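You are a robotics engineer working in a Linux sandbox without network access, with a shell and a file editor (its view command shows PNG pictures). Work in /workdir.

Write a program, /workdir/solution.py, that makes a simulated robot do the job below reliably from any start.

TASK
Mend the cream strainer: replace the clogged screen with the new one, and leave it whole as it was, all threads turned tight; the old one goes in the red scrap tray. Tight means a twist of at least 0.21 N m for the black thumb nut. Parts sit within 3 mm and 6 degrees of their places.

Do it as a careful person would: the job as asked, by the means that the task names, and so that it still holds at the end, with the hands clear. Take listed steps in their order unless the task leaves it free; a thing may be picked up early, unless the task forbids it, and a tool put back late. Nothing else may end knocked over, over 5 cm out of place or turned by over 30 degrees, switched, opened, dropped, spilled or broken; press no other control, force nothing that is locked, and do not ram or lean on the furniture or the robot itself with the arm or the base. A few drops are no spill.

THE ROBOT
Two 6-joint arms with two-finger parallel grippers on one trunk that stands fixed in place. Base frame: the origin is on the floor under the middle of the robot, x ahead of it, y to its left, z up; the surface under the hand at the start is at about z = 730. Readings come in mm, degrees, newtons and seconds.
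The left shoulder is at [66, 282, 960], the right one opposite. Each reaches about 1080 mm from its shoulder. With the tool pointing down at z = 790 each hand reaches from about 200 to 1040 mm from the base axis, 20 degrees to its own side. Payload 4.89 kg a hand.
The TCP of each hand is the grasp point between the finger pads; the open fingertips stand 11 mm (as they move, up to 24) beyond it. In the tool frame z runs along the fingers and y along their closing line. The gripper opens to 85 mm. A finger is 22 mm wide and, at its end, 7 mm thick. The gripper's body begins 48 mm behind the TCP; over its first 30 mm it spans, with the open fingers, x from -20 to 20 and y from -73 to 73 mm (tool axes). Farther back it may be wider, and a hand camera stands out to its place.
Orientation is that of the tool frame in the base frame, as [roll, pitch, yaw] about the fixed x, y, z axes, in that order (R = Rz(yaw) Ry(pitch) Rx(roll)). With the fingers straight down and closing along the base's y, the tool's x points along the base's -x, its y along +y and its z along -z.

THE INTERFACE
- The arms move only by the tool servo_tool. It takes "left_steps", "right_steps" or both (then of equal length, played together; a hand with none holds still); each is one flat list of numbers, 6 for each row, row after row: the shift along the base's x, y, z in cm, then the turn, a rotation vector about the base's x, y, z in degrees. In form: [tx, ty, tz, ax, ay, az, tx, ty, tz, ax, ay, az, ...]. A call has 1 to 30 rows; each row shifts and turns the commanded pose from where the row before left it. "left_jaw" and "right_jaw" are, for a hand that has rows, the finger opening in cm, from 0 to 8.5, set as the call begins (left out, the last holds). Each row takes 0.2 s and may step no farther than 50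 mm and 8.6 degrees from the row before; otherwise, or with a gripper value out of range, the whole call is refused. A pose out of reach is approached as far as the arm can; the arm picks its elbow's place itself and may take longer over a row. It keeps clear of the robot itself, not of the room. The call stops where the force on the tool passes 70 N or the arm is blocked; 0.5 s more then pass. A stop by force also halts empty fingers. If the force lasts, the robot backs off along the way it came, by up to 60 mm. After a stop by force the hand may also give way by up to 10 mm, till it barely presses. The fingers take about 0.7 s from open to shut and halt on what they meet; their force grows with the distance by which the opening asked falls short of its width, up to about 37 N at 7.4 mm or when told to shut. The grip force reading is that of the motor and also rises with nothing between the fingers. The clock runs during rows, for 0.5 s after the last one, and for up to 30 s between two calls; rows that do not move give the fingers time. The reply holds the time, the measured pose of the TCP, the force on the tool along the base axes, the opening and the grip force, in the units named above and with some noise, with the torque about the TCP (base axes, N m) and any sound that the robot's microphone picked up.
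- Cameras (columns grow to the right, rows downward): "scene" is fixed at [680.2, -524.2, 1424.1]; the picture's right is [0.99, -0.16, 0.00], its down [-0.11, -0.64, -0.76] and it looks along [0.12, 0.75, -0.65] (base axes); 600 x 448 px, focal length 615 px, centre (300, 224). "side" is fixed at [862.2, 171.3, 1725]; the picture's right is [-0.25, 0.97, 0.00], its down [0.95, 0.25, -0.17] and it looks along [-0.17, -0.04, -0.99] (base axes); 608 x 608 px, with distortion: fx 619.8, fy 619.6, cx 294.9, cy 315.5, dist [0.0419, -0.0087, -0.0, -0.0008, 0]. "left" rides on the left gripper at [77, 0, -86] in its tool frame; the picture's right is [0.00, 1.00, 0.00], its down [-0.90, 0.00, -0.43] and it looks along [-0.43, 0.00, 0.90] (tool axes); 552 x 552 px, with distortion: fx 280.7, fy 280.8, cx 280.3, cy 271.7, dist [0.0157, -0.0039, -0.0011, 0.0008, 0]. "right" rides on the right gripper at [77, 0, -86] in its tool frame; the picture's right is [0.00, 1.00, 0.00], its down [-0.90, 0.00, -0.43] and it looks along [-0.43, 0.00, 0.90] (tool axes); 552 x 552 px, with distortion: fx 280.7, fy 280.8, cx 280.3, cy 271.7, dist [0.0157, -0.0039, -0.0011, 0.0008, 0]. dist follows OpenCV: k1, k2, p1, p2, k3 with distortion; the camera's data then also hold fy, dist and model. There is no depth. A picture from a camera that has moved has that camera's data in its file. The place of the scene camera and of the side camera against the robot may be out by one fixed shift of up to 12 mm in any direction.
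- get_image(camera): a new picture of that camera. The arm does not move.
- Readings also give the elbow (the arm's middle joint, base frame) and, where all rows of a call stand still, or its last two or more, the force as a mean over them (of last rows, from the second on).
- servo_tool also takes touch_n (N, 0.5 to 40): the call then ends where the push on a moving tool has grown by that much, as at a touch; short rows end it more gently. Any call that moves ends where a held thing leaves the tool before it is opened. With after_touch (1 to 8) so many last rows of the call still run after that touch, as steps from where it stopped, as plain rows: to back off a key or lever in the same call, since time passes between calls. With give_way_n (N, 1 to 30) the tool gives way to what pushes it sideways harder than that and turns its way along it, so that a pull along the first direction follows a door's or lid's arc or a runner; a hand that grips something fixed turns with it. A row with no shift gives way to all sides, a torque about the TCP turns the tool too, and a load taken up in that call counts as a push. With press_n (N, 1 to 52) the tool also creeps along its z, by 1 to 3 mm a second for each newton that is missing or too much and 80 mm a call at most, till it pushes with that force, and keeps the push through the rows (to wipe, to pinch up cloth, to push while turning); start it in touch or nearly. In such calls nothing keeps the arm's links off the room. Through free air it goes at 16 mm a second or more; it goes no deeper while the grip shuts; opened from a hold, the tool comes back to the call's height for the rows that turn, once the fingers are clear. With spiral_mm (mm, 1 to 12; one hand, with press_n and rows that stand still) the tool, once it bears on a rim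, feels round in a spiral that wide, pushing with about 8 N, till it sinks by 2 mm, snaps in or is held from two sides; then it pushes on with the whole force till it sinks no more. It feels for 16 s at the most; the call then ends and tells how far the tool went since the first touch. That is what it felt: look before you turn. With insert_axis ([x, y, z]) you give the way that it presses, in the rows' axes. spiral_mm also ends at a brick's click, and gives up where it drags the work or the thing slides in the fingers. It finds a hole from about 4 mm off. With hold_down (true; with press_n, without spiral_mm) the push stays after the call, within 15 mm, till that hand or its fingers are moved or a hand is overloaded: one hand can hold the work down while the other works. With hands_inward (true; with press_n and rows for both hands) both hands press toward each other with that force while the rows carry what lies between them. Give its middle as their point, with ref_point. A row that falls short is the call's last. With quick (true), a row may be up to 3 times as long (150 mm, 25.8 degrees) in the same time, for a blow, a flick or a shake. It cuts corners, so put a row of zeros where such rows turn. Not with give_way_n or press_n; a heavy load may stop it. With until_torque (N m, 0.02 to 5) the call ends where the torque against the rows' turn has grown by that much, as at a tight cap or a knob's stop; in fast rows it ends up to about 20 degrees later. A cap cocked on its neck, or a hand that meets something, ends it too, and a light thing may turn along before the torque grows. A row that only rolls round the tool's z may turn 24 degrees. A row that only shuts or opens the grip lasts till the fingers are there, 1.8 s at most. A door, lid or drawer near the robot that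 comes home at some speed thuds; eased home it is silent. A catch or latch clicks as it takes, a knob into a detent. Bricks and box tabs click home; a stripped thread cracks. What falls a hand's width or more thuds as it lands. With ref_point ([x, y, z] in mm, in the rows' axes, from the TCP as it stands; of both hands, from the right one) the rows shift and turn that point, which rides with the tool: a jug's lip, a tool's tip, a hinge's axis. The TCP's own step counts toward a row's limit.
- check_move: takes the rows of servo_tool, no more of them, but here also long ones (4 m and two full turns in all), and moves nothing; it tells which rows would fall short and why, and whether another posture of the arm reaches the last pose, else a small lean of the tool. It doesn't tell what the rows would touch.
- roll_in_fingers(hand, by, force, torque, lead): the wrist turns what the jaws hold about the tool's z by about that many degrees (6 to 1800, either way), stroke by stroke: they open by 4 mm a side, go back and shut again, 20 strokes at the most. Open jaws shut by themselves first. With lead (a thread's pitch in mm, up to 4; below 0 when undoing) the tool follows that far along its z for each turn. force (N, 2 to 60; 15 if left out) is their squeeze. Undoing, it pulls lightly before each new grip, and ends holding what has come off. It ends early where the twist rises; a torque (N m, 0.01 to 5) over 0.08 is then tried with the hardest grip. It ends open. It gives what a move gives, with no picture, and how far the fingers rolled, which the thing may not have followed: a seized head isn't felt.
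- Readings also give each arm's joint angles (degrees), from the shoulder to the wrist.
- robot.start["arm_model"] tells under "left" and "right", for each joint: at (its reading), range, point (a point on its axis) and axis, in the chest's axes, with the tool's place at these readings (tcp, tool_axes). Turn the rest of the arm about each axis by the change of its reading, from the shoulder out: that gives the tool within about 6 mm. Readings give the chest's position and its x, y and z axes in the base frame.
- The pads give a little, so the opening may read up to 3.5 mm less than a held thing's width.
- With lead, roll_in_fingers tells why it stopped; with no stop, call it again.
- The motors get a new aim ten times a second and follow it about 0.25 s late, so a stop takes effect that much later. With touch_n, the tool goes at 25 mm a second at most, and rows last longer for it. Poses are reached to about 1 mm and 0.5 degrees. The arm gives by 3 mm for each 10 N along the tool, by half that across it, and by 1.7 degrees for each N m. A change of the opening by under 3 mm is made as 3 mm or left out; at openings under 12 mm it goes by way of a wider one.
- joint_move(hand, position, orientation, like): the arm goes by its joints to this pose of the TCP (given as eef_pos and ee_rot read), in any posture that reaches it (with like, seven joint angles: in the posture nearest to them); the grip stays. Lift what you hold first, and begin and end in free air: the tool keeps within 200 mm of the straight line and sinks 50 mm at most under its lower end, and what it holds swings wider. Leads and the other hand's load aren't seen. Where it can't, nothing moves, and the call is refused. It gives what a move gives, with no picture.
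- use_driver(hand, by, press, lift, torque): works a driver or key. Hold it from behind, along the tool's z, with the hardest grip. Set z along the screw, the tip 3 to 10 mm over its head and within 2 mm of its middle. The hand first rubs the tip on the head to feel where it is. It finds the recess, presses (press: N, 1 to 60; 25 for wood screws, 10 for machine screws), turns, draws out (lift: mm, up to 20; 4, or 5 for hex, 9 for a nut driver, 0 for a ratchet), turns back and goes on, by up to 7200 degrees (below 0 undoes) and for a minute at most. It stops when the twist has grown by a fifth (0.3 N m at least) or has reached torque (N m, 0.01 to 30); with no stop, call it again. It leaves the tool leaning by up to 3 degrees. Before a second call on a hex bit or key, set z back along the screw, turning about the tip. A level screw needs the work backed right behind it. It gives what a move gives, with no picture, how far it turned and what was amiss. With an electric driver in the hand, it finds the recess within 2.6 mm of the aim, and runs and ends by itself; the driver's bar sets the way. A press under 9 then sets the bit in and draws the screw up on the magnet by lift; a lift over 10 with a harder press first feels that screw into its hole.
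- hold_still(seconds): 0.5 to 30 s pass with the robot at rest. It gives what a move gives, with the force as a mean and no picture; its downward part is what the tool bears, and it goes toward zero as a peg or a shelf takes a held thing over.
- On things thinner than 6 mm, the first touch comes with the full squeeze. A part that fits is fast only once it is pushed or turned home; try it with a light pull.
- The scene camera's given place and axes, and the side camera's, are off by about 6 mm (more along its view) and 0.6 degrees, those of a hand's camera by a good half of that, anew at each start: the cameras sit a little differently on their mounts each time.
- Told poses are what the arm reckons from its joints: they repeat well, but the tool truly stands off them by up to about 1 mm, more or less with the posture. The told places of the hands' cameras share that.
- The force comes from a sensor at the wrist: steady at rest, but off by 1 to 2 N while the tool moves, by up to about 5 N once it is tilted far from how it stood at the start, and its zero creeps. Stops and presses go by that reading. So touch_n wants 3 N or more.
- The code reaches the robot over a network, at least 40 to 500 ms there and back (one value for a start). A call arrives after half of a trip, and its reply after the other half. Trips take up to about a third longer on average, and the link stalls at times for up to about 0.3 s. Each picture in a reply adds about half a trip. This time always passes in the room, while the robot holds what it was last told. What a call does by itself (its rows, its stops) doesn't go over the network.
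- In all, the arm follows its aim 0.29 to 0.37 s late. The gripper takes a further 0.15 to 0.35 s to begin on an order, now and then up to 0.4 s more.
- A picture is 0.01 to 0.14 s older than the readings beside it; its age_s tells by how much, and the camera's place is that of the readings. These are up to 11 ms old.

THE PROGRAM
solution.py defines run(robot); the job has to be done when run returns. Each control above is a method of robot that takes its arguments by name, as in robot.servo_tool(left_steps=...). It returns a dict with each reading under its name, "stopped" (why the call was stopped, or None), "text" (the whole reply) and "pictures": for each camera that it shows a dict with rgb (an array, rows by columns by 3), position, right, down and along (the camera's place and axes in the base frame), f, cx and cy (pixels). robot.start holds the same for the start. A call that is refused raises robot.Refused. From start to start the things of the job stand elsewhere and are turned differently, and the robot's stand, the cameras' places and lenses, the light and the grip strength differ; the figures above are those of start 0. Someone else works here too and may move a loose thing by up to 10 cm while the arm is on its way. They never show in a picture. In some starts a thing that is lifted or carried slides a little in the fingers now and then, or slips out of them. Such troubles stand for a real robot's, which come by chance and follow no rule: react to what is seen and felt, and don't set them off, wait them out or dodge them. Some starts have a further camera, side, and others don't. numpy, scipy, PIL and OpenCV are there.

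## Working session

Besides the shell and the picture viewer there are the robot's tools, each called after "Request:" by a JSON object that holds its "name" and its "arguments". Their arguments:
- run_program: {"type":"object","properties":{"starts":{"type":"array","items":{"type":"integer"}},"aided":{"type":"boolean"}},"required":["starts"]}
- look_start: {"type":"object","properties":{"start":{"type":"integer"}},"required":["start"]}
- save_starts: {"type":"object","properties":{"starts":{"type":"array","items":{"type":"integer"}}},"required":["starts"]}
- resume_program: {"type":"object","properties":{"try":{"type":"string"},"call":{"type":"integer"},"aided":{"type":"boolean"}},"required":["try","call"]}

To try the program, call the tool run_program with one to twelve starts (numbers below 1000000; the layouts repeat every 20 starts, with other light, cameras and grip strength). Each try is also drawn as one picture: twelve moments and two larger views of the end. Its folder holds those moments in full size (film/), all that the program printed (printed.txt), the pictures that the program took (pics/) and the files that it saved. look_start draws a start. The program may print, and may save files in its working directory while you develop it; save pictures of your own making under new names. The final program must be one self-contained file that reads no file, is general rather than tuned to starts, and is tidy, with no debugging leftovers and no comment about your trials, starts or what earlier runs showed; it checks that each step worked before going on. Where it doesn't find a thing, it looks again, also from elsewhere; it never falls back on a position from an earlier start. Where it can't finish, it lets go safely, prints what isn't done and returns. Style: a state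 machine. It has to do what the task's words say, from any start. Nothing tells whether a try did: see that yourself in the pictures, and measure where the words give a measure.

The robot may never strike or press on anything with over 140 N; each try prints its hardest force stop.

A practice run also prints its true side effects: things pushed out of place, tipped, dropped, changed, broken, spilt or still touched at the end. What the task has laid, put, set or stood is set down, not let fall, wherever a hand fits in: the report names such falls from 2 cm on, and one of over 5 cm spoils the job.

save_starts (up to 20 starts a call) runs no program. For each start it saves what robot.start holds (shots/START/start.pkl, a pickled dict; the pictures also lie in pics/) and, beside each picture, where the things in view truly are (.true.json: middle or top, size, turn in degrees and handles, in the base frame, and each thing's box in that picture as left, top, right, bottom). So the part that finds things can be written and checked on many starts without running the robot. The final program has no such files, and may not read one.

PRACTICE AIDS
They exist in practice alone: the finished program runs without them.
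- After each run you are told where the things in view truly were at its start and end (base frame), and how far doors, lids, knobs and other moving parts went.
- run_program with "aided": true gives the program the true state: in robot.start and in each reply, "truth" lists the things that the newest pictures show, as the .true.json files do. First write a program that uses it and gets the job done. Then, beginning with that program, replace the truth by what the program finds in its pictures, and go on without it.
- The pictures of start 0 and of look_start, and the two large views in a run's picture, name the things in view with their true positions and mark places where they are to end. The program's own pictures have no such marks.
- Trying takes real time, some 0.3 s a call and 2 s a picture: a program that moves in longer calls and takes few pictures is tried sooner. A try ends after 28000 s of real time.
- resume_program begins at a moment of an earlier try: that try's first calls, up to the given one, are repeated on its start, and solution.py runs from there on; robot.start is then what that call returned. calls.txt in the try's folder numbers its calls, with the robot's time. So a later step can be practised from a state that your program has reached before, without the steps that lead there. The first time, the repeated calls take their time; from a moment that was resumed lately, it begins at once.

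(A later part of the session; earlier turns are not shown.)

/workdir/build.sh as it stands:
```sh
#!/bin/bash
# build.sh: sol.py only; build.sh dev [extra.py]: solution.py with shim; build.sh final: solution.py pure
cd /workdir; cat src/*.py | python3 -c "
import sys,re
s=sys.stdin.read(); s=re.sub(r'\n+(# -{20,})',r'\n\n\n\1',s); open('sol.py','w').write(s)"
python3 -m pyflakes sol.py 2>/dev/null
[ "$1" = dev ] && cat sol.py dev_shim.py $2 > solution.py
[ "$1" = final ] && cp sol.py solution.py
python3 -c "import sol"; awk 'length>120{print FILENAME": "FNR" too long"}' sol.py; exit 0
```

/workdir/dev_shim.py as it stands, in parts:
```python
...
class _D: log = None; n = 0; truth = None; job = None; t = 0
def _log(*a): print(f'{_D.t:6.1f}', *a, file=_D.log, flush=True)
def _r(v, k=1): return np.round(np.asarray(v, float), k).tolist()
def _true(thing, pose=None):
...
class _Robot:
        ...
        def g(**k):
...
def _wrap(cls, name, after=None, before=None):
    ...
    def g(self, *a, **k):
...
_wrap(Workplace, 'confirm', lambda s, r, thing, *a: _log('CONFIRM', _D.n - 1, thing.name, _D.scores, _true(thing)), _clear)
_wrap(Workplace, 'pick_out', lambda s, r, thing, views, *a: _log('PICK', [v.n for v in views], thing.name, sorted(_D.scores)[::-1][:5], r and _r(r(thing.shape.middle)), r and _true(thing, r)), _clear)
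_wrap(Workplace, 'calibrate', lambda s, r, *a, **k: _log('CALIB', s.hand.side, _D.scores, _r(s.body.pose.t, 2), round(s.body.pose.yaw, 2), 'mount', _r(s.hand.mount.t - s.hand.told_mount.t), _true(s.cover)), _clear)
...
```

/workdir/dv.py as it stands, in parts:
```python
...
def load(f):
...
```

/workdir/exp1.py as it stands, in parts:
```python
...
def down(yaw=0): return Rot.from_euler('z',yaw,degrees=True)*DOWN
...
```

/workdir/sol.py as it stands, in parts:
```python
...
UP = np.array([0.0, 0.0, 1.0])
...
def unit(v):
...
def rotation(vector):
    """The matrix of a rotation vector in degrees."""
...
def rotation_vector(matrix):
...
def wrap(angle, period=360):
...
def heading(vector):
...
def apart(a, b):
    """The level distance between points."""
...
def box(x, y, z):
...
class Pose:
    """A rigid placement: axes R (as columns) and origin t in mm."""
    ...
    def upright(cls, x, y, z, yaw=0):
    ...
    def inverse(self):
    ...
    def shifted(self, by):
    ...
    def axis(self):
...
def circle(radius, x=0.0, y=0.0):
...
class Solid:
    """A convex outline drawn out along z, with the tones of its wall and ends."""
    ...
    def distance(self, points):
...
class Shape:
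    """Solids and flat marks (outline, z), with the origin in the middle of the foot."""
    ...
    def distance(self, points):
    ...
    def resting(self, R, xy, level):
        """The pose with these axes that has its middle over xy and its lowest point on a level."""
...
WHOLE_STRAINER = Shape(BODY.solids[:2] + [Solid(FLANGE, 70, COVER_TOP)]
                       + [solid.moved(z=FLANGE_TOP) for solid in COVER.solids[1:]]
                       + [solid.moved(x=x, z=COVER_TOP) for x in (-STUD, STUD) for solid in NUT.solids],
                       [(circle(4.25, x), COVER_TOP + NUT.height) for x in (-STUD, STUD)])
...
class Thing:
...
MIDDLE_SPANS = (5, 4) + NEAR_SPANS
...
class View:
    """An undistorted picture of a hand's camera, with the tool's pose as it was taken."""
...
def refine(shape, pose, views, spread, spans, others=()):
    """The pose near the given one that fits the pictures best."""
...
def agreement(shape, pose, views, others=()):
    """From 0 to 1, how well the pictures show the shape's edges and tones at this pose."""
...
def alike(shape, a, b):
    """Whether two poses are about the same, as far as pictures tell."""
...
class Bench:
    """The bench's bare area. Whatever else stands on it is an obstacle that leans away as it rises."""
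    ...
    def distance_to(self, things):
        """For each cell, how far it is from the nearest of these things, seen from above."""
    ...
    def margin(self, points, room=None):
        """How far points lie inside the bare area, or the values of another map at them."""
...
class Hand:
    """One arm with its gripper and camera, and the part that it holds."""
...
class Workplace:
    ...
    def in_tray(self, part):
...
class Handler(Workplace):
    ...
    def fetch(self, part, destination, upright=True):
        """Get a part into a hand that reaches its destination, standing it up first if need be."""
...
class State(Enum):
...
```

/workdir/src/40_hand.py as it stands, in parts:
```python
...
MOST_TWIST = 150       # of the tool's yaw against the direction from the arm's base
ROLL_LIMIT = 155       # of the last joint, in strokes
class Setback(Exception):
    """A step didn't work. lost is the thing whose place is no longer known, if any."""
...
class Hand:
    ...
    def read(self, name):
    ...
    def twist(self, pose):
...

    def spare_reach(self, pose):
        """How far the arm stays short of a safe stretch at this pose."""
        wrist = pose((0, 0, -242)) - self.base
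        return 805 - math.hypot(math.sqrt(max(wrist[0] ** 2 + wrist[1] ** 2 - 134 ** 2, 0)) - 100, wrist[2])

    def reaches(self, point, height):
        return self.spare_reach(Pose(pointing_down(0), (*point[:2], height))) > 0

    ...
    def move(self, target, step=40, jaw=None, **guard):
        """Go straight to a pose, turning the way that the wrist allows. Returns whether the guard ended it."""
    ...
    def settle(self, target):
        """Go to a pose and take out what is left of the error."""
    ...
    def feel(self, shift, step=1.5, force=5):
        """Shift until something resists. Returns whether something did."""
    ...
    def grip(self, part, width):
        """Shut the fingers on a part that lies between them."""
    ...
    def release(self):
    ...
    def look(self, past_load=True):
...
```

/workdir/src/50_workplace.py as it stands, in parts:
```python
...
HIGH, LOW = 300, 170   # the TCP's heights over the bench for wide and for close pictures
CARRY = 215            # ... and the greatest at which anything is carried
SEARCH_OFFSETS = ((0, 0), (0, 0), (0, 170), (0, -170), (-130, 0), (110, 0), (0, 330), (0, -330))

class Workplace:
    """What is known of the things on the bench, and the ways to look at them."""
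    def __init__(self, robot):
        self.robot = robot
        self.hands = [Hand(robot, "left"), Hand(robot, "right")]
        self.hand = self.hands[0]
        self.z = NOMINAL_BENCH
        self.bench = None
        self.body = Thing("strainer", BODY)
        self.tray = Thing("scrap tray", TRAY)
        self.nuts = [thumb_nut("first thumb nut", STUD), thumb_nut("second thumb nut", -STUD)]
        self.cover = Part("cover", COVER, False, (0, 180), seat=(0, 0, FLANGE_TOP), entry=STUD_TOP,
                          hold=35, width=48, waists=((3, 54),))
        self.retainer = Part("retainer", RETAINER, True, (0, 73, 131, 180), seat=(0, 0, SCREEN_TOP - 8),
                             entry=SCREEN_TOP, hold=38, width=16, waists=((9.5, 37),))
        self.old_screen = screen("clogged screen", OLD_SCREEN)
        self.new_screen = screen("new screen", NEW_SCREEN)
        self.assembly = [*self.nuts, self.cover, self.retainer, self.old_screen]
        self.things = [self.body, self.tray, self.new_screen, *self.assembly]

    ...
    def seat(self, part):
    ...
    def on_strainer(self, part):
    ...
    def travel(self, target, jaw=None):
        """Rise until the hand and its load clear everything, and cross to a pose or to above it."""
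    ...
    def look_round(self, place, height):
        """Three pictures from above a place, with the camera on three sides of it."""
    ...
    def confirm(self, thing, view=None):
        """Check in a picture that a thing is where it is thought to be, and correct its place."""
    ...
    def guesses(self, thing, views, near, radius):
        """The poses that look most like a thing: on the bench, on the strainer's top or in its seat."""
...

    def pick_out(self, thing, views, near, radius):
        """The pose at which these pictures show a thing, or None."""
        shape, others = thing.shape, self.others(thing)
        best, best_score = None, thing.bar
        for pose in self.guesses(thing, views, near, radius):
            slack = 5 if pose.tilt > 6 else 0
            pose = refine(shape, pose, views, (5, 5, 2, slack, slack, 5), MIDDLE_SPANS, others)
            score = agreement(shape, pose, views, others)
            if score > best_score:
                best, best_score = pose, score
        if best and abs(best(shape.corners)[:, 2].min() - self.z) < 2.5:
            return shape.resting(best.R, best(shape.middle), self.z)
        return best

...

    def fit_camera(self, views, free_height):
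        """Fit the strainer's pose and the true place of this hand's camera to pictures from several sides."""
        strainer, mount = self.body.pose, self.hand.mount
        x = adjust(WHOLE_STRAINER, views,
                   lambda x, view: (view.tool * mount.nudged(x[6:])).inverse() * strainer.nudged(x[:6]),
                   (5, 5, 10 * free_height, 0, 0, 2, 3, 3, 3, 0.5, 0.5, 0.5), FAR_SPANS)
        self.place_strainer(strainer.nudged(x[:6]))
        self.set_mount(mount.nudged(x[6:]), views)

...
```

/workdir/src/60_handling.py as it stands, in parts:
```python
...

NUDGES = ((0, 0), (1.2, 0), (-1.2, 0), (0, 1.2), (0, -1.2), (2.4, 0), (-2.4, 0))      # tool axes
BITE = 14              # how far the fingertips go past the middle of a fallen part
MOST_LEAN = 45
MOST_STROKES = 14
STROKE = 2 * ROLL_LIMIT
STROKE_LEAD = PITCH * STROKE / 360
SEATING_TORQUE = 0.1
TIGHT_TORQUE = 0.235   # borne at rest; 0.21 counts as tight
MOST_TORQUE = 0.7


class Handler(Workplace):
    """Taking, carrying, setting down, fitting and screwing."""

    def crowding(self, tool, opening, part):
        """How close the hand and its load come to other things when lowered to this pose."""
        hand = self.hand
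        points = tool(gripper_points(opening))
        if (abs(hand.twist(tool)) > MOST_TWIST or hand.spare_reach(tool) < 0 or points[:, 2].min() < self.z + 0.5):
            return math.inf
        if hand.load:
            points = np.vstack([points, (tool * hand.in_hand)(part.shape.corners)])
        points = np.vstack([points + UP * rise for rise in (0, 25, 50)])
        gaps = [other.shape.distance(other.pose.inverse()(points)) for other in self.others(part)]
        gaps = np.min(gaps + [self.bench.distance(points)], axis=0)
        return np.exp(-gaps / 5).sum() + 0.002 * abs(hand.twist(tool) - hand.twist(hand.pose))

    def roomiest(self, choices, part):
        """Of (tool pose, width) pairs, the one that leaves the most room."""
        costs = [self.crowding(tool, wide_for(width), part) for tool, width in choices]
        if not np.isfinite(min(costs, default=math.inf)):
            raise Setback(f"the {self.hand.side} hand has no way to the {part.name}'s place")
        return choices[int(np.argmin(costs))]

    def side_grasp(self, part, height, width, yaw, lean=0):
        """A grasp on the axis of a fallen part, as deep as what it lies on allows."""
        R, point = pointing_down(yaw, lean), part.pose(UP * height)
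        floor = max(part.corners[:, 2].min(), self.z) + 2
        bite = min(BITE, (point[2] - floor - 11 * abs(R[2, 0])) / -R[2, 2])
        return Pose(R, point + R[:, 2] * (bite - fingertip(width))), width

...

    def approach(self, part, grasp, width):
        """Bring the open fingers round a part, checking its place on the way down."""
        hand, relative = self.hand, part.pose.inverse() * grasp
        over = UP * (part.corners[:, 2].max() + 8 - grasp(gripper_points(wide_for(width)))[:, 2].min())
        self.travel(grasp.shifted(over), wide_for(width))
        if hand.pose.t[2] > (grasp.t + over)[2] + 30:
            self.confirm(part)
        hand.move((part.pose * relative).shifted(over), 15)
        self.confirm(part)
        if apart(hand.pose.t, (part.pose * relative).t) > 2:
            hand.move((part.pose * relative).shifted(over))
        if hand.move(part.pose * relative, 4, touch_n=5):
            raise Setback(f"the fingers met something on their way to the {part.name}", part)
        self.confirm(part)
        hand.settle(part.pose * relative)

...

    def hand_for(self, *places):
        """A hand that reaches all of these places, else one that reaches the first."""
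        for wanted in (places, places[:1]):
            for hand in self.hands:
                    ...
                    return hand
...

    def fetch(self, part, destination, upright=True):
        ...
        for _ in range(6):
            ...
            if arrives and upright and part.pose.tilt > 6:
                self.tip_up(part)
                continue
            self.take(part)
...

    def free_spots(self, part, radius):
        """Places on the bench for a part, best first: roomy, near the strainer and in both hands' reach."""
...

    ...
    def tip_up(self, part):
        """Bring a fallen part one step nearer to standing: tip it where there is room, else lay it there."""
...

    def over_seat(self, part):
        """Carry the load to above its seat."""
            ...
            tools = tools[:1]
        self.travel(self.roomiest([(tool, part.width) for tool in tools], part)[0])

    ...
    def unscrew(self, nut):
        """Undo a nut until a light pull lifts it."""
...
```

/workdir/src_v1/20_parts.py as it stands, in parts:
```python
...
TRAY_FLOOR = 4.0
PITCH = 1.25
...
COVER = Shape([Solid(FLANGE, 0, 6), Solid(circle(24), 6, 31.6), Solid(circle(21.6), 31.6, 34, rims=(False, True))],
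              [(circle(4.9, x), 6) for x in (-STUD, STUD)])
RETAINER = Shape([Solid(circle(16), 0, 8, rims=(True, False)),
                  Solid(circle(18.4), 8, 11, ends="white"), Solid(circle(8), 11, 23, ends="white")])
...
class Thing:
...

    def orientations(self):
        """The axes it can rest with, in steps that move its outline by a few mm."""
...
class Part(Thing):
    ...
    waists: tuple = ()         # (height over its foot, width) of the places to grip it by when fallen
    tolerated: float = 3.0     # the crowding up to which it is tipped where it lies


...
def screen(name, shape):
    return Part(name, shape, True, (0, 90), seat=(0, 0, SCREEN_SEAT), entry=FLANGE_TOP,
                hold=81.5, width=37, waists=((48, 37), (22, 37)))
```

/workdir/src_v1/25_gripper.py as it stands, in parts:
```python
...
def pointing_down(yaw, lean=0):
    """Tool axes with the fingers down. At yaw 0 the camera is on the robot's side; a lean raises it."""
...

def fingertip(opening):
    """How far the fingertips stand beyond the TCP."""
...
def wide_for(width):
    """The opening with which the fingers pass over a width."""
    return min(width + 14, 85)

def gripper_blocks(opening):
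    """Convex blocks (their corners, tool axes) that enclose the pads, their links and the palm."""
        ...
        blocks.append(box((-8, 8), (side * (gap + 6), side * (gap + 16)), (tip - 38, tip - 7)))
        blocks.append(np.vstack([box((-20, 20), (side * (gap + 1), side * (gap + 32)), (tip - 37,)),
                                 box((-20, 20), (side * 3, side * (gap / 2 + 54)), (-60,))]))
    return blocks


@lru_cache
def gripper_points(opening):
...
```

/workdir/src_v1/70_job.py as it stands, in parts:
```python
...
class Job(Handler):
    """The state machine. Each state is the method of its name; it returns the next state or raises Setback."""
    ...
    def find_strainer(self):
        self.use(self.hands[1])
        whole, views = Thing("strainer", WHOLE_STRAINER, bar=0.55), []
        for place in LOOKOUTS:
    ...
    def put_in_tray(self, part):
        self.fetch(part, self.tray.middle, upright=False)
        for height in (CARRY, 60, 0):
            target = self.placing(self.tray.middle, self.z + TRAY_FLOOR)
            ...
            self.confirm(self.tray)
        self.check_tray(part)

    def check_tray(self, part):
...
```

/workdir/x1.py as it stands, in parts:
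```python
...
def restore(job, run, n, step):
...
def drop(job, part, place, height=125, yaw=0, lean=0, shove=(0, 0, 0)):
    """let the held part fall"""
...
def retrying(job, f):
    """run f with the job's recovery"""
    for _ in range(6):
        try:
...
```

```bash
cd /workdir && python3 - <<'E'
def sub(f,a,b):
    s=open(f).read(); assert s.count(a)==1,(f,a,s.count(a)); open(f,'w').write(s.replace(a,b))
def between(f,a,b,new):
    s=open(f).read(); i=s.index(a); j=s.index(b,i) if b else len(s); open(f,'w').write(s[:i]+new+s[j:])
P='src/20_parts.py'
between(P,'RETAINER = ','NEW_SCREEN','''RETAINER = Shape([Solid(circle(15.2), 0, 8.4, rims=(True, False)),
                  Solid(circle(18.4), 8.4, 10.2, ends="white"), Solid(circle(8), 10.2, 22.4, ends="white")])
''')
sub(P,"    tolerated: float = 3.0     # the crowding up to which it is tipped where it lies\n","    reversible: bool = False   # whether either end may be its foot\n")
sub(P,"waists=((48, 37), (22, 37)))","waists=((48, 37), (22, 37)), reversible=True)")
G='src/25_gripper.py'
between(G,'@lru_cache',None,'''def lattice(block, spacing=7.0):
    """Points that fill a block, whose corners are in the order that box gives them."""
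    grid = block.reshape(2, 2, 2, 3)
    counts = [math.ceil(np.linalg.norm(np.diff(grid, axis=i), axis=3).max() / spacing) + 1 for i in range(3)]
    weights = [np.linspace((1, 0), (0, 1), count) for count in counts]
    return np.einsum("ai,bj,ck,ijkx->abcx", *weights, grid).reshape(-1, 3)


@lru_cache
def gripper_points(opening):
    """Points spread through the gripper, its camera and the wrist (tool axes)."""
    housings = [box((45, 98), (-14, 14), (-114, -78)), box((-54, -40), (-20, 20), (-118, -82))]
    wrist = [(*xy, z) for xy in circle(45)[::2] for z in range(-80, -290, -15)]
    return np.vstack([lattice(block) for block in gripper_blocks(opening) + housings] + [wrist])
''')
sub(G,'''        blocks.append(np.vstack([box((-20, 20), (side * (gap + 1), side * (gap + 32)), (tip - 37,)),
                                 box((-20, 20), (side * 3, side * (gap / 2 + 54)), (-60,))]))
''','''        blocks.append(np.hstack([box((-20, 20), (side * (gap + 1), side * (gap + 32)), (tip - 37,)),
                                 box((-20, 20), (side * 3, side * (gap / 2 + 54)), (-60,))]).reshape(8, 3))
''')
H='src/40_hand.py'
between(H,'    def spare_reach','    def reaches','''    def wrist(self, pose):
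        """How far the wrist's first joint is out from the arm's base, and above it, at this pose."""
        centre = pose((0, 0, -242)) - self.base
        aside = math.degrees(math.asin(134 / max(np.hypot(*centre[:2]), 134))) * np.sign(self.base[1])
        outward = rotation(UP * (heading(centre) + aside))[:, 0]
        return np.array([centre @ outward, centre[2]]) - 100 * unit(np.array([-pose.axis[2], pose.axis @ outward]))

    def spare_reach(self, pose):
        return 805 - np.linalg.norm(self.wrist(pose))

''')
W='src/50_workplace.py'
between(W,'    def pick_out','    def fit_camera','''    def supported(self, thing, pose):
        """Whether a thing could rest at this pose: on something, and sunk neither in the bench nor in the strainer."""
        if isinstance(thing, Part) and pose.tilt < 6 and apart(pose.t, self.seat(thing).t) < 5:
            return pose.t[2] > self.seat(thing).t[2] - 3
        points = pose(thing.shape.points)
        gaps = {other: other.gaps(points).min() for other in self.others(thing)}
        height = points[:, 2].min() - self.z
        return min(height, gaps.get(self.body, 0)) > -2.5 and min(height, *gaps.values(), 9) < 3

    def sightings(self, thing, views, near, radius):
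        """(agreement, pose) for the poses at which these pictures seem to show a thing, best first."""
        shape, others, found = thing.shape, self.others(thing), []
        for guess in self.guesses(thing, views, near, radius):
            level = refine(shape, guess, views, (5, 5, 0, 0, 0, 5), MIDDLE_SPANS, others)
            slack = 5 if guess.tilt > 6 else 0
            free = refine(shape, level, views, (2, 2, 3, slack, slack, 3), MIDDLE_SPANS, others)
            found += [(agreement(shape, pose, views, others) - doubt, pose)
                      for pose, doubt in ((level, 0), (free, 0.06)) if self.supported(thing, pose)]
        return sorted((entry for entry in found if entry[0] > thing.bar), key=lambda entry: -entry[0])

    def pick_out(self, thing, views, near, radius):
        """The pose at which these pictures show a thing clearly, or None."""
        found = self.sightings(thing, views, near, radius)
        return found[0][1] if found and found[0][0] > thing.bar + 0.1 else None

    def search(self, thing):
        """Find a thing, first from above where it last was and then from elsewhere. Each lead gets a close look."""
        last, leads, found = (thing if thing.pose else self.body).middle, [], []
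        for count, offset in enumerate(SEARCH_OFFSETS):
            place, enough = last + (*offset, 0), CONVINCING - 0.04 * count
            for _, lead in self.sightings(thing, self.look_round(place, HIGH), place, 280)[:4]:
                spot = lead(thing.shape.middle)
                if not any(score > enough for score, _ in found) and all(apart(spot, old) > 15 for old in leads):
                    leads.append(spot)
                    found += self.sightings(thing, self.look_round(spot, LOW), spot, 30)
            score, pose = max(found, key=lambda entry: entry[0], default=(0, None))
            if score > enough:
                if thing.pose and alike(thing.shape, pose, thing.pose):
                    thing.bar *= 0.8       # it hadn't moved, so it is merely hard to see
                thing.pose = pose
                return
        raise Setback(f"the {thing.name} is nowhere to be seen", thing)

''')
sub(W,"SEARCH_OFFSETS =","CONVINCING = 0.7       # the agreement that ends a search at once\nSEARCH_OFFSETS =")
sub(W,"waists=((9.5, 37),)","waists=((9.3, 37),)")
sub(W,"self.cover = Part(\"cover\", COVER, False, (0, 180)","self.cover = Part(\"cover\", COVER, False, (0, 97)")
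sub(W,"waists=((3, 54),)","waists=((22, 48),)")
sub(P,'''    def orientations(self):''','''    def gaps(self, points):
        """How far points are from it; below zero for those inside. Those far off aren't worked out."""
        gaps = np.linalg.norm(points - self.middle, axis=1) - self.shape.radius + 20
        near = gaps < 45
        gaps[near] = self.shape.distance(self.pose.inverse()(points[near]))
        return gaps

    def orientations(self):''')
A='src/60_handling.py'
between(A,'NUDGES =','    def approach','''NUDGES = ((0, 0), (1.2, 0), (-1.2, 0), (0, 1.2), (0, -1.2), (2.4, 0), (-2.4, 0))      # tool axes
BITE = 14              # how far the fingertips go past the middle of a fallen part
LEANS = range(-45, 46, 15)
MOST_LEAN = 50
LOWEST_WRIST = 175     # over the bench
CLASH = 200            # the cost of a pose at which the hand would touch something
DETOUR = 60            # ... and of a grasp from which a fallen part has to be laid elsewhere first
MOST_STROKES = 14
STROKE = 2 * ROLL_LIMIT
STROKE_LEAD = PITCH * STROKE / 360
SEATING_TORQUE = 0.1
TIGHT_TORQUE = 0.235   # borne at rest; 0.21 counts as tight
MOST_TORQUE = 0.7


class Handler(Workplace):
    """Taking, carrying, setting down, fitting and screwing."""

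    def __init__(self, robot):
        super().__init__(robot)
        self.blocked = []          # tool poses on the way to which the hand met something

    def crowding(self, tool, width, part):
        """A cost for how close the hand comes to other things when lowered to this pose and open for a width."""
        hand = self.hand
        points = tool(gripper_points(wide_for(round(width))))
        if (abs(hand.twist(tool)) > MOST_TWIST or hand.spare_reach(tool) < 0 or points[:, 2].min() < self.z + 0.5
                or hand.base[2] + hand.wrist(tool)[1] < self.z + LOWEST_WRIST):
            return math.inf
        points = np.vstack([points + UP * rise for rise in (0, 30, 60)])
        low = points[points[:, 2] < self.z + 150]
        gaps = np.min([other.gaps(low) for other in self.others(part)], axis=0)
        clashes = (gaps.min(initial=9) < 1) + sum(np.linalg.norm(tool.t - old.t) < 15
                                                   and np.linalg.norm(rotation_vector(tool.R @ old.R.T)) < 25
                                                   for old in self.blocked)
        nearness = np.exp(-gaps / 5).sum() + 0.2 * np.exp(-np.maximum(self.bench.distance(points), -10) / 10).sum()
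        return CLASH * clashes + nearness + 0.01 * abs(hand.twist(tool) - hand.twist(hand.pose))

    def roomiest(self, choices, part):
        """Of (tool pose, width, further cost), the pose and width that cost least."""
        costs = [self.crowding(tool, width, part) + further for tool, width, further in choices]
        if not np.isfinite(min(costs, default=math.inf)):
            raise Setback(f"the {self.hand.side} hand has no way to the {part.name}'s place")
        return choices[int(np.argmin(costs))][:2]

    def top_grasps(self, part):
        """(tool pose, width, cost) for the grasps on a part that stands upright."""
        yaws = np.arange(0, 360, 15) if part.is_round else part.pose.yaw + np.array([0, 180])
        return [(Pose(pointing_down(yaw), part.pose(UP * part.hold)), part.width, 0) for yaw in yaws]

    def side_grasps(self, part):
        """(tool pose, width, cost) for the grasps on a fallen part: round a waist or over its ends, at any lean."""
        pose, grasps = part.pose, []
        floor = max(part.corners[:, 2].min(), self.z) + 2
        spans = [(pose(UP * height), pose.R @ rotation(UP * turn)[:, 0], width)
                 for height, width in part.waists for turn in range(0, 360, 15)]
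        spans += [(part.middle, sense * pose.axis, part.shape.height) for sense in (1, -1)]
        for (point, across, width), lean in itertools.product(spans, LEANS):
            if abs(across[2]) > 0.55:
                continue
            along = rotation(across * lean) @ unit(across[2] * across - UP)
            R = np.column_stack([np.cross(across, along), across, along])
            lowest = point[2] - 11 * abs(R[2, 0]) - (wide_for(width) / 2 + 8) * abs(across[2])
            bite = min(BITE, (lowest - floor) / -along[2])
            tool = Pose(R, point + along * (bite - fingertip(width)))
            if bite > 1.5 and part.gaps(tool(gripper_points(round(width)))).min() > -1:
                grasps.append((tool, width, 30 * abs(across[2]) + 0.5 * (BITE - bite) + 0.02 * abs(lean)))
        return grasps

    @staticmethod
    def righting_lean(part, tool):
        """The lean at which the hand, gripping a part from this pose, would hold it upright."""
        x, _, z = tool.R.T @ part.pose.axis
        return wrap(math.degrees(math.atan2(x, -z)), 180 if part.reversible else 360)

    def rights(self, part, tool):
        """Whether this grasp lets the hand stand a fallen part up, or turn it a long way toward that."""
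        crosswise = abs(tool.R[:, 1] @ part.pose.axis) < 0.3
        return crosswise and abs(self.righting_lean(part, tool)) - MOST_LEAN < max(11, part.pose.tilt - 88)

''')
between(A,'    def approach','    def hand_for','''    def reach_down(self, part, target, step):
        """Go down to a pose, feeling for anything in the way."""
        if self.hand.move(target, step, touch_n=5):
            self.blocked.append(target)
            raise Setback(f"the fingers met something on their way to the {part.name}", part)

    def approach(self, part, grasp, width):
        """Bring the open fingers round a part, checking its place on the way down."""
        hand, relative = self.hand, part.pose.inverse() * grasp
        back = way_out(grasp)
        over = back * (part.corners[:, 2].max() + 8 - grasp(gripper_points(wide_for(width)))[:, 2].min()) / back[2]
        self.travel(grasp.shifted(over), wide_for(width))
        if hand.pose.t[2] > (grasp.t + over)[2] + 30:
            self.confirm(part)
        self.reach_down(part, (part.pose * relative).shifted(over), 5)
        self.confirm(part)
        if apart(hand.pose.t, (part.pose * relative).t + over) > 2:
            hand.move((part.pose * relative).shifted(over))
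        self.reach_down(part, part.pose * relative, 4)
        self.confirm(part)
        hand.settle(part.pose * relative)

    def take(self, part, to_right=False):
        """Grip a part and lift it free; if to_right, in a grip that stands it up, where there is room for one."""
        hand, fallen = self.hand, part.pose.tilt > 6
        grasps = [(tool, width, cost + DETOUR * (to_right and not self.rights(part, tool)))
                  for tool, width, cost in (self.side_grasps(part) if fallen else self.top_grasps(part))]
        tool, width = self.roomiest(grasps, part)
        self.approach(part, tool, width)
        if part in self.nuts and apart(part.pose.t, self.seat(part).t) < 5 and self.on_strainer(part):
            self.unscrew(part)
        else:
            hand.grip(part, width)
        rise = max(self.z + part.entry - part.pose.t[2], 0) if fallen or self.on_strainer(part) else 0
        if hand.feel(way_out(tool) * (rise + 6), 4, 12):
            hand.release()
            self.blocked.append(tool)
            raise Setback(f"the {part.name} is stuck", part)

''')
sub(A,"                self.tip_up(part)\n","                self.stand_up(part)\n")
between(A,'    def free_spots','    def over_seat','''    def free_spots(self, part, count):
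        """Places on the bench for a part, best first: roomy, near the strainer and in both hands' reach."""
        radius, spots = 0.8 * part.shape.radius, []
        room = np.minimum(self.bench.room, self.bench.distance_to(self.others(part)))[::3, ::3].ravel()
        places = self.bench.grid[::3, ::3].reshape(-1, 3)
        merit = np.minimum(room - radius, 45) - 0.1 * apart(places, self.body.middle)
        for index in np.argsort(-merit):
            place = places[index]
            if (room[index] > radius and all(apart(place, other) > 40 for other in spots + [b.t for b in self.blocked])
                    and all(hand.reaches(place, self.z + CARRY) for hand in self.hands)):
                spots.append(place)
                if len(spots) == count:
                    break
        return spots

    def placing(self, places, level, R=None, outlook=lambda pose: 0):
        """The roomiest tool pose that rests the load at one of the places, with any heading.

        R gives the load's axes, if they are to change. outlook is a further cost of the load's pose.
        """
        hand, part, choices = self.hand, self.hand.load, []
        if R is None:
            R = rotation(UP * part.pose.yaw) if part.pose.tilt < 6 else part.pose.R
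        for (rank, place), turn in itertools.product(enumerate(places), range(0, 360, 20)):
            pose = part.shape.resting(rotation(UP * turn) @ R, place, level)
            tool = pose * hand.in_hand.inverse()
            tool = tool.shifted(UP * max(level + 1 - tool(gripper_points(round(hand.held_width)))[:, 2].min(), 0))
            spread = (part.shape.radius > 50) * np.exp(-self.leeway(part, pose) / 10)
            choices.append((tool, hand.held_width, 2 * rank + 50 * spread + outlook(pose)))
        return self.roomiest(choices, part)[0]

    def leeway(self, part, pose):
        """How far a part at this pose would be from other things and from the end of the bare bench."""
        corners = pose(part.shape.corners)
        return min(self.bench.margin(corners).min(), *(other.gaps(corners).min() for other in self.others(part)))

    def lower(self, target):
        """Lower the load until it rests, and let go."""
        hand, part = self.hand, self.hand.load
        if not hand.move(target.shifted(UP * 5), 5, touch_n=5) and not hand.feel(-UP * 15):
            raise Setback(f"the {part.name} found nothing to rest on")
        if hand.pose.t[2] > target.t[2] + 15:
            self.blocked.append(target)
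            raise Setback(f"the {part.name} met something on its way down")
        hand.release()
        part.pose = target * hand.in_hand

    def park(self, count=3, **wishes):
        """Set the load down on one of so many free spots of the bench."""
        part = self.hand.load
        target = self.placing(self.free_spots(part, count), self.z, **wishes)
        self.travel(target)
        self.lower(target)
        if self.hand.in_hand.tilt < 174:
            self.look_again(part)

    def look_again(self, part):
        """See how a part has come to rest."""
        place = part.middle
        pose = self.pick_out(part, self.look_round(place, LOW), place, 60)
        if pose is None:
            raise Setback(f"the {part.name} didn't stay where it was put", part)
        part.pose = pose

    def stand_up(self, part):
        """Bring a fallen part a step nearer to standing: tip it up, or else lay it where there is room to."""
        hand = self.hand
        righting = [(part.pose.inverse() * tool, width, cost) for tool, width, cost in self.side_grasps(part)
                    if self.rights(part, tool) and abs(tool.R[2, 1]) < 0.14]
        self.take(part, to_right=True)

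        def outlook(pose):
            return min([self.crowding(pose * grasp, width, part) + cost for grasp, width, cost in righting[::2]] + [CLASH])

        if self.rights(part, hand.pose):
            lean = np.clip(self.righting_lean(part, hand.pose), -MOST_LEAN, MOST_LEAN)
            self.park(10, R=pointing_down(0, lean) @ hand.in_hand.R)
        else:
            self.park(8, outlook=outlook)

''')
sub(A,"self.roomiest([(tool, part.width) for tool in tools], part)[0]","self.roomiest([(tool, part.width, 0) for tool in tools], part)[0]")
sub(G,'def fingertip(','''def way_out(tool):
    """The steepest direction in which the open fingers leave what lies between them."""
    return unit(UP - tool.R[2, 1] * tool.R[:, 1])


def fingertip(''')
J='src/70_job.py'
between(J,'        for height in (CARRY','        self.check_tray(part)','''        self.travel(self.placing([self.tray.middle], self.z + TRAY_FLOOR))
        self.confirm(self.tray)
        target = self.placing([self.tray.middle], self.z + TRAY_FLOOR)
        if self.hand.move(target.shifted(UP * 45), 5, touch_n=5):
            raise Setback(f"the {part.name} met something over the tray", self.tray)
        self.confirm(self.tray)
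        self.lower(target)
''')
E
./build.sh
```

```text
sol.py: 1239 too long
```

```bash
cd /workdir && python3 - <<'E'
def sub(f,a,b):
    s=open(f).read(); assert s.count(a)==1,(f,a,s.count(a)); open(f,'w').write(s.replace(a,b))
A='src/60_handling.py'
sub(A,'''            spread = (part.shape.radius > 50) * np.exp(-self.leeway(part, pose) / 10)
            choices.append((tool, hand.held_width, 2 * rank + 50 * spread + outlook(pose)))
''','''            cost = 2 * rank + 50 * math.exp(-self.leeway(part, pose) / 10) + outlook(pose)
            choices.append((tool, hand.held_width, cost))
''')
sub(A,'''        if self.hand.in_hand.tilt < 174:
            self.look_again(part)
''','')
sub(A,'''            self.park(10, R=pointing_down(0, lean) @ hand.in_hand.R)
''','''            self.park(10, R=pointing_down(0, lean) @ hand.in_hand.R)
            self.look_again(part)
''')
sub(A,'''            return min([self.crowding(pose * grasp, width, part) + cost for grasp, width, cost in righting[::2]] + [CLASH])
''','''            return min([CLASH] + [self.crowding(pose * grasp, width, part) + cost for grasp, width, cost in righting])
''')
sub('src/50_workplace.py','(0, 97)','(0, 97, 180)')
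sub('src/70_job.py','Thing("strainer", WHOLE_STRAINER, bar=0.55)','Thing("strainer", WHOLE_STRAINER)')
E
./build.sh; cat > mock.py <<'E'
from t7 import *
import time
class R:
    Refused=KeyError
def mock(run,n):
    r=R(); r.start=pickle.load(open(f'shots/{int(run.split("start")[1])%20}/start.pkl','rb')); job=Job(r)
    ds=[load(f'runs/{run}/v{k:03d}.pkl') for k in range(15)]+[load(f'runs/{run}/v{n:03d}.pkl')]
    H={h.side:h for h in job.hands}
    for h in job.hands:
        d=[d for d in ds if d['hand']==h.side][-1]; h.mount=Pose(*d['mount']); h.strainer=Pose(*d['things']['strainer'])
    def things(d):
        for t in job.things:
            if t.name in d['things']: t.pose=Pose(*d['things'][t.name])
    things(ds[14]); job.z=job.body.pose.t[2]
    job.survey_views=[View(d['pic'],Pose(*d['tool']),H[d['hand']].mount,d['opening'],d['colour']) for d in ds[8:14]+ds[2:8]]
    job.bench=Bench(job.survey_views,job.body.pose,job.others()); things(ds[-1])
    return job
E
cat > t11.py <<'E'
from mock import *
rng=np.random.default_rng(int(sys.argv[1]))
def setpose(h,p):
    h.reading={**h.reading,h.side+'_eef_pos':p.t,h.side+'_ee_rot':Rotation.from_matrix(p.R).as_euler('xyz',degrees=True)}
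rm=Handler.roomiest; last=[]
def roomiest(s,ch,part):
    costs=[s.crowding(t,w,part)+f for t,w,f in ch]; i=int(np.argmin(costs)) if ch else None
    if i is not None: last.append(f'{costs[i]:.0f}({s.crowding(*ch[i][:2],part):.0f},n{len(ch)},tilt{180-ch[i][0].tilt:.0f},w{ch[i][1]:.0f})')
    if i is None or not np.isfinite(costs[i]): raise Setback('no way')
    return ch[i][:2]
Handler.roomiest=roomiest
Handler.approach=lambda s,part,g,w:setpose(s.hand,g)
Workplace.travel=lambda s,t,j=None:setpose(s.hand,t)
Hand.feel=lambda *a:False
def grip(h,part,w): h.load,h.held_width,h.in_hand=part,w,h.pose.inverse()*part.pose
Hand.grip=grip
def lower(s,t): s.hand.load.pose=t*s.hand.in_hand; s.hand.load=None
Handler.lower=lower
def again(s,part):
    t=part.pose.tilt; t=min(t,180-t) if part.reversible else t; last.append(f'->{t:.0f}')
    if t<(45 if part is s.retainer else 14): R=np.eye(3)
    else: R=rotation(UP*(heading(part.pose.axis)+90))@rotation((part.rests[1],0,0))
    part.pose=part.shape.resting(R,part.middle,s.z)
Handler.look_again=again
for run in sys.argv[2:]:
    job=mock(run,32); print(run)
    for part in (job.new_screen,job.nuts[0],job.retainer,job.cover):
        keep=part.pose
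        for k in range(4):
            while True:
                tilt=rng.choice(part.rests[1:2] if part is job.cover else part.rests[1:]); xy=job.body.pose.t+np.r_[rng.uniform(-130,130),rng.uniform(-170,170),0]
                part.pose=part.shape.resting(rotation(UP*rng.uniform(0,360))@rotation((tilt,0,0)),xy,job.z)
                P=part.pose(part.shape.points); g=min(o.gaps(P).min() for o in job.others(part))
                if g>0 and (k%2 or g<4): break
            last.clear(); t0=time.time(); res='FAIL'
            try:
                for i in range(5):
                    job.hand=job.hand_for(part.middle,job.body.middle); setpose(job.hand,Pose(pointing_down(0),part.middle+UP*170))
                    job.stand_up(part); last.append('|')
                    if part.pose.tilt<6: res='ok'; break
            except Setback as e: res=str(e); job.hand.load=None
            print(f' {part.name[:9]:9} tilt {tilt} at {(xy-job.body.pose.t)[:2].round()} gap {g:.0f} {res} {time.time()-t0:.0f}s',*last)
        part.pose=keep
E
(python3 t11.py 1 010_start0 > tmp/o1 &  python3 t11.py 2 010_start12 > tmp/o2; wait); cat tmp/o1 tmp/o2 | cut -c1-260
```

```text
010_start0
 new scree tilt 90 at [-77. -81.] gap 1 ok 2s 33(19,n82,tilt33,w37) 4(4,n180,tilt50,w37) ->10 |
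 new scree tilt 90 at [120.  76.] gap 53 ok 1s 2(1,n82,tilt30,w37) 2(2,n180,tilt50,w37) ->10 |
 new scree tilt 90 at [72. 38.] gap 2 ok 2s 8(6,n82,tilt45,w37) 2(2,n180,tilt45,w37) ->0 |
 new scree tilt 90 at [-120.   10.] gap 19 ok 1s 40(26,n82,tilt33,w37) 5(4,n180,tilt50,w37) ->10 |
 first thu tilt 77 at [-114.  111.] gap 2 ok 3s 301(228,n40,tilt21,w28) 9(2,n144,tilt21,w28) | 5(1,n40,tilt30,w28) 3(2,n180,tilt47,w28) ->0 |
 first thu tilt 77 at [ -27. -168.] gap 9 ok 4s 65(2,n40,tilt0,w16) 9(3,n144,tilt0,w16) | 5(2,n40,tilt30,w28) 3(3,n180,tilt47,w28) ->0 |
 first thu tilt 77 at [59. 52.] gap 3 ok 4s 322(248,n40,tilt21,w28) 7(2,n144,tilt21,w28) | 6(2,n40,tilt30,w28) 4(1,n180,tilt47,w28) ->0 |
 first thu tilt 77 at [68. 67.] gap 11 ok 4s 74(11,n40,tilt15,w28) 6(1,n144,tilt15,w28) | 5(2,n40,tilt30,w28) 3(3,n180,tilt47,w28) ->0 |
 retainer  tilt 180 at [-123.  -18.] gap 1 ok 3s 14(9,n168,tilt45,w37) 1(0,n180,tilt50,w37) ->85 | 4(4,n48,tilt15,w37) 0(0,n180,tilt50,w37) ->8 |
 retainer  tilt 73 at [-29.  99.] gap 19 ok 1s 16(3,n48,tilt33,w37) 1(1,n180,tilt42,w37) ->0 |
 retainer  tilt 73 at [ -21. -142.] gap 3 ok 1s 286(274,n48,tilt21,w37) 1(0,n180,tilt50,w37) ->7 |
 retainer  tilt 131 at [-106.   45.] gap 3 ok 2s 118(46,n26,tilt19,w37) 7(1,n144,tilt19,w37) | 6(2,n26,tilt45,w37) 2(2,n180,tilt50,w37) ->36 |
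 cover     tilt 97 at [ 20. 159.] gap 1 ok 1s 14(2,n28,tilt47,w48) 4(2,n162,tilt50,w48) ->2 |
 cover     tilt 97 at [-26. 152.] gap 25 ok 1s 60(0,n28,tilt0,w48) 201(1,n144,tilt0,w48) | 18(7,n28,tilt47,w48) 6(1,n162,tilt50,w48) ->2 |
 cover     tilt 97 at [ -75. -123.] gap 2 ok 1s 13(1,n28,tilt47,w48) 4(1,n162,tilt50,w48) ->2 |
 cover     tilt 97 at [-129.  -46.] gap 9 ok 1s 14(2,n28,tilt47,w48) 4(3,n162,tilt50,w48) ->2 |
010_start12
 new scree tilt 90 at [91. 49.] gap 3 ok 1s 18(17,n82,tilt30,w37) 1(0,n180,tilt50,w37) ->10 |
 new scree tilt 90 at [86. -1.] gap 5 ok 8s 81(21,n82,tilt15,w37) 3(1,n144,tilt15,w37) | 2(0,n82,tilt30,w37) 1(1,n180,tilt50,w37) ->10 |
 new scree tilt 90 at [-104. -157.] gap 2 ok 9s 71(9,n82,tilt30,w70) 4(2,n144,tilt30,w70) | 2(0,n82,tilt30,w37) 1(1,n180,tilt50,w37) ->10 |
 new scree tilt 90 at [-30. 161.] gap 9 ok 1s 2(1,n82,tilt30,w37) 1(1,n180,tilt50,w37) ->10 |
 first thu tilt 77 at [65. 25.] gap 3 ok 3s 75(9,n40,tilt30,w16) 14(8,n144,tilt30,w16) | 6(3,n40,tilt30,w28) 7(3,n180,tilt47,w28) ->0 |
 first thu tilt 180 at [  2. 158.] gap 8 FAIL 5s 62(2,n96,tilt0,w16) 201(1,n144,tilt0,w16) | 60(0,n96,tilt0,w16) 201(0,n144,tilt0,w16) | 60(0,n96,tilt0,w16) 201(0,n144,tilt0,w16) | 60(0,n96,tilt0,w16) 201(0,n144,tilt0,w16) | 60(0,n96,tilt0,w16) 201(0,n144,tilt
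 first thu tilt 77 at [-76.  21.] gap 3 ok 4s 80(16,n40,tilt0,w16) 10(2,n144,tilt0,w16) | 7(4,n40,tilt30,w28) 7(3,n180,tilt47,w28) ->0 |
 first thu tilt 77 at [105. 125.] gap 55 ok 1s 12(9,n40,tilt30,w28) 8(4,n180,tilt47,w28) ->0 |
 retainer  tilt 131 at [15. 73.] gap 1 ok 2s 595(524,n26,tilt19,w37) 10(2,n144,tilt19,w37) | 6(1,n26,tilt45,w37) 4(2,n180,tilt50,w37) ->36 |
 retainer  tilt 180 at [ 13. -72.] gap 2 ok 19s 90(26,n168,tilt30,w37) 10(1,n144,tilt30,w37) | 6(0,n168,tilt45,w37) 4(2,n180,tilt50,w37) ->85 | 11(10,n48,tilt15,w37) 3(0,n180,tilt50,w37) ->8 |
 retainer  tilt 73 at [ 30. -74.] gap 2 ok 1s 294(280,n48,tilt33,w37) 3(1,n180,tilt42,w37) ->0 |
 retainer  tilt 73 at [45. 79.] gap 3 ok 1s 15(13,n48,tilt30,w37) 4(2,n180,tilt43,w37) ->0 |
 cover     tilt 97 at [ 25. 166.] gap 2 ok 1s 63(3,n28,tilt0,w48) 200(0,n144,tilt0,w48) | 27(16,n28,tilt47,w48) 6(5,n180,tilt50,w48) ->2 |
 cover     tilt 97 at [-17. -91.] gap 1 ok 1s 79(18,n28,tilt30,w48) 201(1,n144,tilt30,w48) | 13(1,n28,tilt47,w48) 5(3,n180,tilt50,w48) ->2 |
 cover     tilt 97 at [114.  40.] gap 1 ok 1s 73(9,n28,tilt17,w34) 201(0,n144,tilt17,w34) | 13(1,n28,tilt47,w48) 5(3,n180,tilt50,w48) ->2 |
 cover     tilt 97 at [ -63. -116.] gap 9 ok 1s 66(2,n28,tilt17,w34) 200(0,n144,tilt17,w34) | 13(1,n28,tilt47,w48) 5(3,n180,tilt50,w48) ->2 |
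```

```bash
cd /workdir && python3 - <<'E'
def sub(f,a,b):
    s=open(f).read(); assert s.count(a)==1,(f,a,s.count(a)); open(f,'w').write(s.replace(a,b))
A='src/60_handling.py'
sub(A,'''            bite = min(BITE, (lowest - floor) / -along[2])
            tool = Pose(R, point + along * (bite - fingertip(width)))
            if bite > 1.5 and part.gaps(tool(gripper_points(round(width)))).min() > -1:
                grasps.append((tool, width, 30 * abs(across[2]) + 0.5 * (BITE - bite) + 0.02 * abs(lean)))
''','''            for bite in {min(depth, (lowest - floor) / -along[2]) for depth in BITES}:
                tool = Pose(R, point + along * (bite - fingertip(width)))
                if bite > 1.5 and part.gaps(tool(gripper_points(round(width)))).min() > -1:
                    grasps.append((tool, width, 30 * abs(across[2]) + 40 / bite + 0.02 * abs(lean)))
''')
sub(A,"BITE = 14              # how far","BITES = (14, 7, 2.5)   # how far")
sub(A,"abs(tool.R[2, 1]) < 0.14]","abs(tool.R[2, 1]) < 0.14 and cost < 10]")
E
./build.sh; cat > t12.py <<'E'
from mock import *
rng=np.random.default_rng(1)
for run in sys.argv[1:]:
    job=mock(run,32)
    for part in (job.new_screen,job.nuts[0],job.retainer):
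        keep=part.pose; n=0; bad=[]
        for k in range(25):
            while True:
                tilt=rng.choice(part.rests); xy=job.body.pose.t+np.r_[rng.uniform(-130,130),rng.uniform(-170,170),0]
                part.pose=part.shape.resting(rotation(UP*rng.uniform(0,360))@rotation((tilt,0,0)),xy,job.z)
                P=part.pose(part.shape.points); g,o=min((o.gaps(P).min(),o.name) for o in job.others(part))
                if 0<g<4 and not job.in_tray(part): break
            job.hand=job.hand_for(part.middle,job.body.middle)
            ch=job.side_grasps(part) if tilt else job.top_grasps(part)
            c=[job.crowding(t,w,part)+f for t,w,f in ch]; t,w,f=ch[int(np.argmin(c))]
            if min(c)>200:
                L=gripper_points(wide_for(round(w))); pts=np.vstack([t(L)+UP*r for r in (0,30,60)])
                gg,oo,i=min((o.gaps(pts).min(),o.name,int(o.gaps(pts).argmin())) for o in job.others(part))
                print(f'  {part.name[:9]} tilt {tilt} at {(xy-job.body.pose.t)[:2].round()} by {o} -> {min(c):.0f} gap {gg:.1f} {oo} pt {L[i%len(L)].round()} z {pts[i][2]-job.z:.0f} w{w:.0f}')
        part.pose=keep
E
(python3 t12.py 010_start0 > tmp/o1 &  python3 t12.py 010_start12 > tmp/o2; wait); cat tmp/o1 tmp/o2 | cut -c1-260
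```

```text
  first thu tilt 77 at [41. 74.] by strainer -> 487 gap -3.8 strainer pt [-20. -48. -33.] z 74 w36
  first thu tilt 77 at [ 57. -28.] by strainer -> 291 gap -0.9 strainer pt [ 13. -53. -33.] z 77 w16
  first thu tilt 0 at [ 33. 142.] by new screen -> 232 gap 0.3 new screen pt [-20. -17. -28.] z 68 w28
  retainer tilt 0 at [58. 55.] by strainer -> 289 gap -1.5 strainer pt [ 20.  44. -33.] z 71 w16
  retainer tilt 131 at [-127.  -22.] by first thumb nut -> 272 gap -3.4 first thumb nut pt [11. 30. 21.] z 22 w37
  retainer tilt 131 at [  8. 105.] by new screen -> 332 gap -1.8 new screen pt [-20. -18. -33.] z 63 w37
  retainer tilt 73 at [48. 71.] by strainer -> 389 gap -3.8 strainer pt [ 13. -55. -22.] z 74 w37
  retainer tilt 73 at [52. 71.] by strainer -> 433 gap -7.4 new screen pt [ 20.  14. -27.] z 63 w22
  retainer tilt 73 at [-83.  54.] by second thumb nut -> 252 gap -0.8 second thumb nut pt [-11.  26.  21.] z 16 w37
  retainer tilt 73 at [ -18. -135.] by scrap tray -> 252 gap -1.4 scrap tray pt [-6. 26. 23.] z 26 w22
  retainer tilt 131 at [62.  4.] by strainer -> 320 gap -4.7 strainer pt [ 20. -54. -16.] z 65 w37
  new scree tilt 90 at [46. 75.] by retainer -> 238 gap -1.6 retainer pt [-11.  50.  11.] z 18 w70
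  first thu tilt 77 at [-94. -13.] by second thumb nut -> 268 gap -3.8 second thumb nut pt [ 11. -21.  22.] z 22 w28
  first thu tilt 77 at [53. 15.] by strainer -> 301 gap -3.2 strainer pt [  7.  53. -15.] z 75 w28
  first thu tilt 77 at [ -12. -167.] by scrap tray -> 266 gap -0.8 scrap tray pt [-11. -21.   9.] z 26 w28
  first thu tilt 0 at [-99. 141.] by new screen -> 232 gap 0.0 new screen pt [-20. -17. -28.] z 68 w28
  retainer tilt 131 at [ 57. -28.] by strainer -> 484 gap -5.0 strainer pt [ 20. -54. -16.] z 65 w37
  retainer tilt 73 at [-96. -23.] by second thumb nut -> 264 gap 0.7 strainer pt [ 20.  56. -60.] z 71 w22
  retainer tilt 131 at [75. 21.] by first thumb nut -> 303 gap -0.4 first thumb nut pt [-11.  26.  21.] z 12 w37
  retainer tilt 131 at [-127.  -22.] by second thumb nut -> 268 gap -3.4 second thumb nut pt [11. 30. 21.] z 22 w37
  retainer tilt 131 at [-94. 135.] by new screen -> 1164 gap -16.0 new screen pt [ 8. 42. 14.] z 31 w37
```

```bash
cd /workdir && sed -i 's/min(width + 14, 85)/min(width + 11, 85)/' src/25_gripper.py && python3 - <<'E'
s=open('dev_shim.py').read()
s=s.replace("_wrap(Workplace, 'pick_out', lambda s, r, thing, views, *a: _log('PICK', [v.n for v in views], thing.name, sorted(_D.scores)[::-1][:5], r and _r(r(thing.shape.middle)), r and _true(thing, r)), _clear)",
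"""def _far(thing, r): return [round(float(a), 2) for a, p in r if np.linalg.norm(p(thing.shape.middle) - r[0][1](thing.shape.middle)) > 8][:2]
_wrap(Workplace, 'sightings', lambda s, r, thing, views, *a: _log('PICK', [v.n for v in views], thing.name, *((round(float(r[0][0]), 2), _far(thing, r), _r(r[0][1](thing.shape.middle), 0), _true(thing, r[0][1])) if r else ('none', max(_D.scores, default=0)))), _clear)
_wrap(Handler, 'approach', None, lambda s, part, g, w: part.pose.tilt > 6 and _log('GRASP', part.name, 'lean', round(180 - g.tilt), 'w', w, 'cost', round(s.crowding(g, w, part)), 'rights', s.rights(part, g)))""")
open('dev_shim.py','w').write(s)
s=open('rs.py').read().replace("for _ in range(6):","for _ in range(3):")
open('rs.py','w').write(s)
E
cat rs.py > x1.py; cat >> x1.py <<'E'
START = 0
def DEV(job):
    restore(job, '010_start0', 32, State.FIT_NEW_SCREEN)
    for part, place, lean, h in ((job.nuts[1], (650, 190), 30, 70), (job.new_screen, (770, 240), 15, 70), (job.cover, (670, -90), 25, 110), (job.nuts[0], (670, 100), -40, 100)):
        _log('STATE TEST', part.name)
        retrying(job, lambda: job.fetch(part, job.body.middle))
        if not job.hand.load: continue
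        drop(job, part, place, height=h, lean=lean)
        job.lost = [part]
        retrying(job, lambda: job.fetch(part, job.body.middle))
        if job.hand.load: job.park()
E
./build.sh dev x1.py; cat > ev.sh <<'E'
#!/bin/bash
grep -v "^ *[0-9.]* *[0-9]* [lr] " $1/log.txt | grep -v "STATE RECOVER" | python3 -c "
import sys,re
for l in sys.stdin:
    m=re.search(r'CONFIRM.*?\[(.*?)\] ERR \[(.*?)\]',l)
    if m and max(map(float,(m[1] or '1').split(',')))>0.6 and max(abs(float(x)) for x in m[2].split(','))<1.6: continue
    print(l.rstrip()[:165])"
E
chmod +x ev.sh
```

```text
(no output)
```

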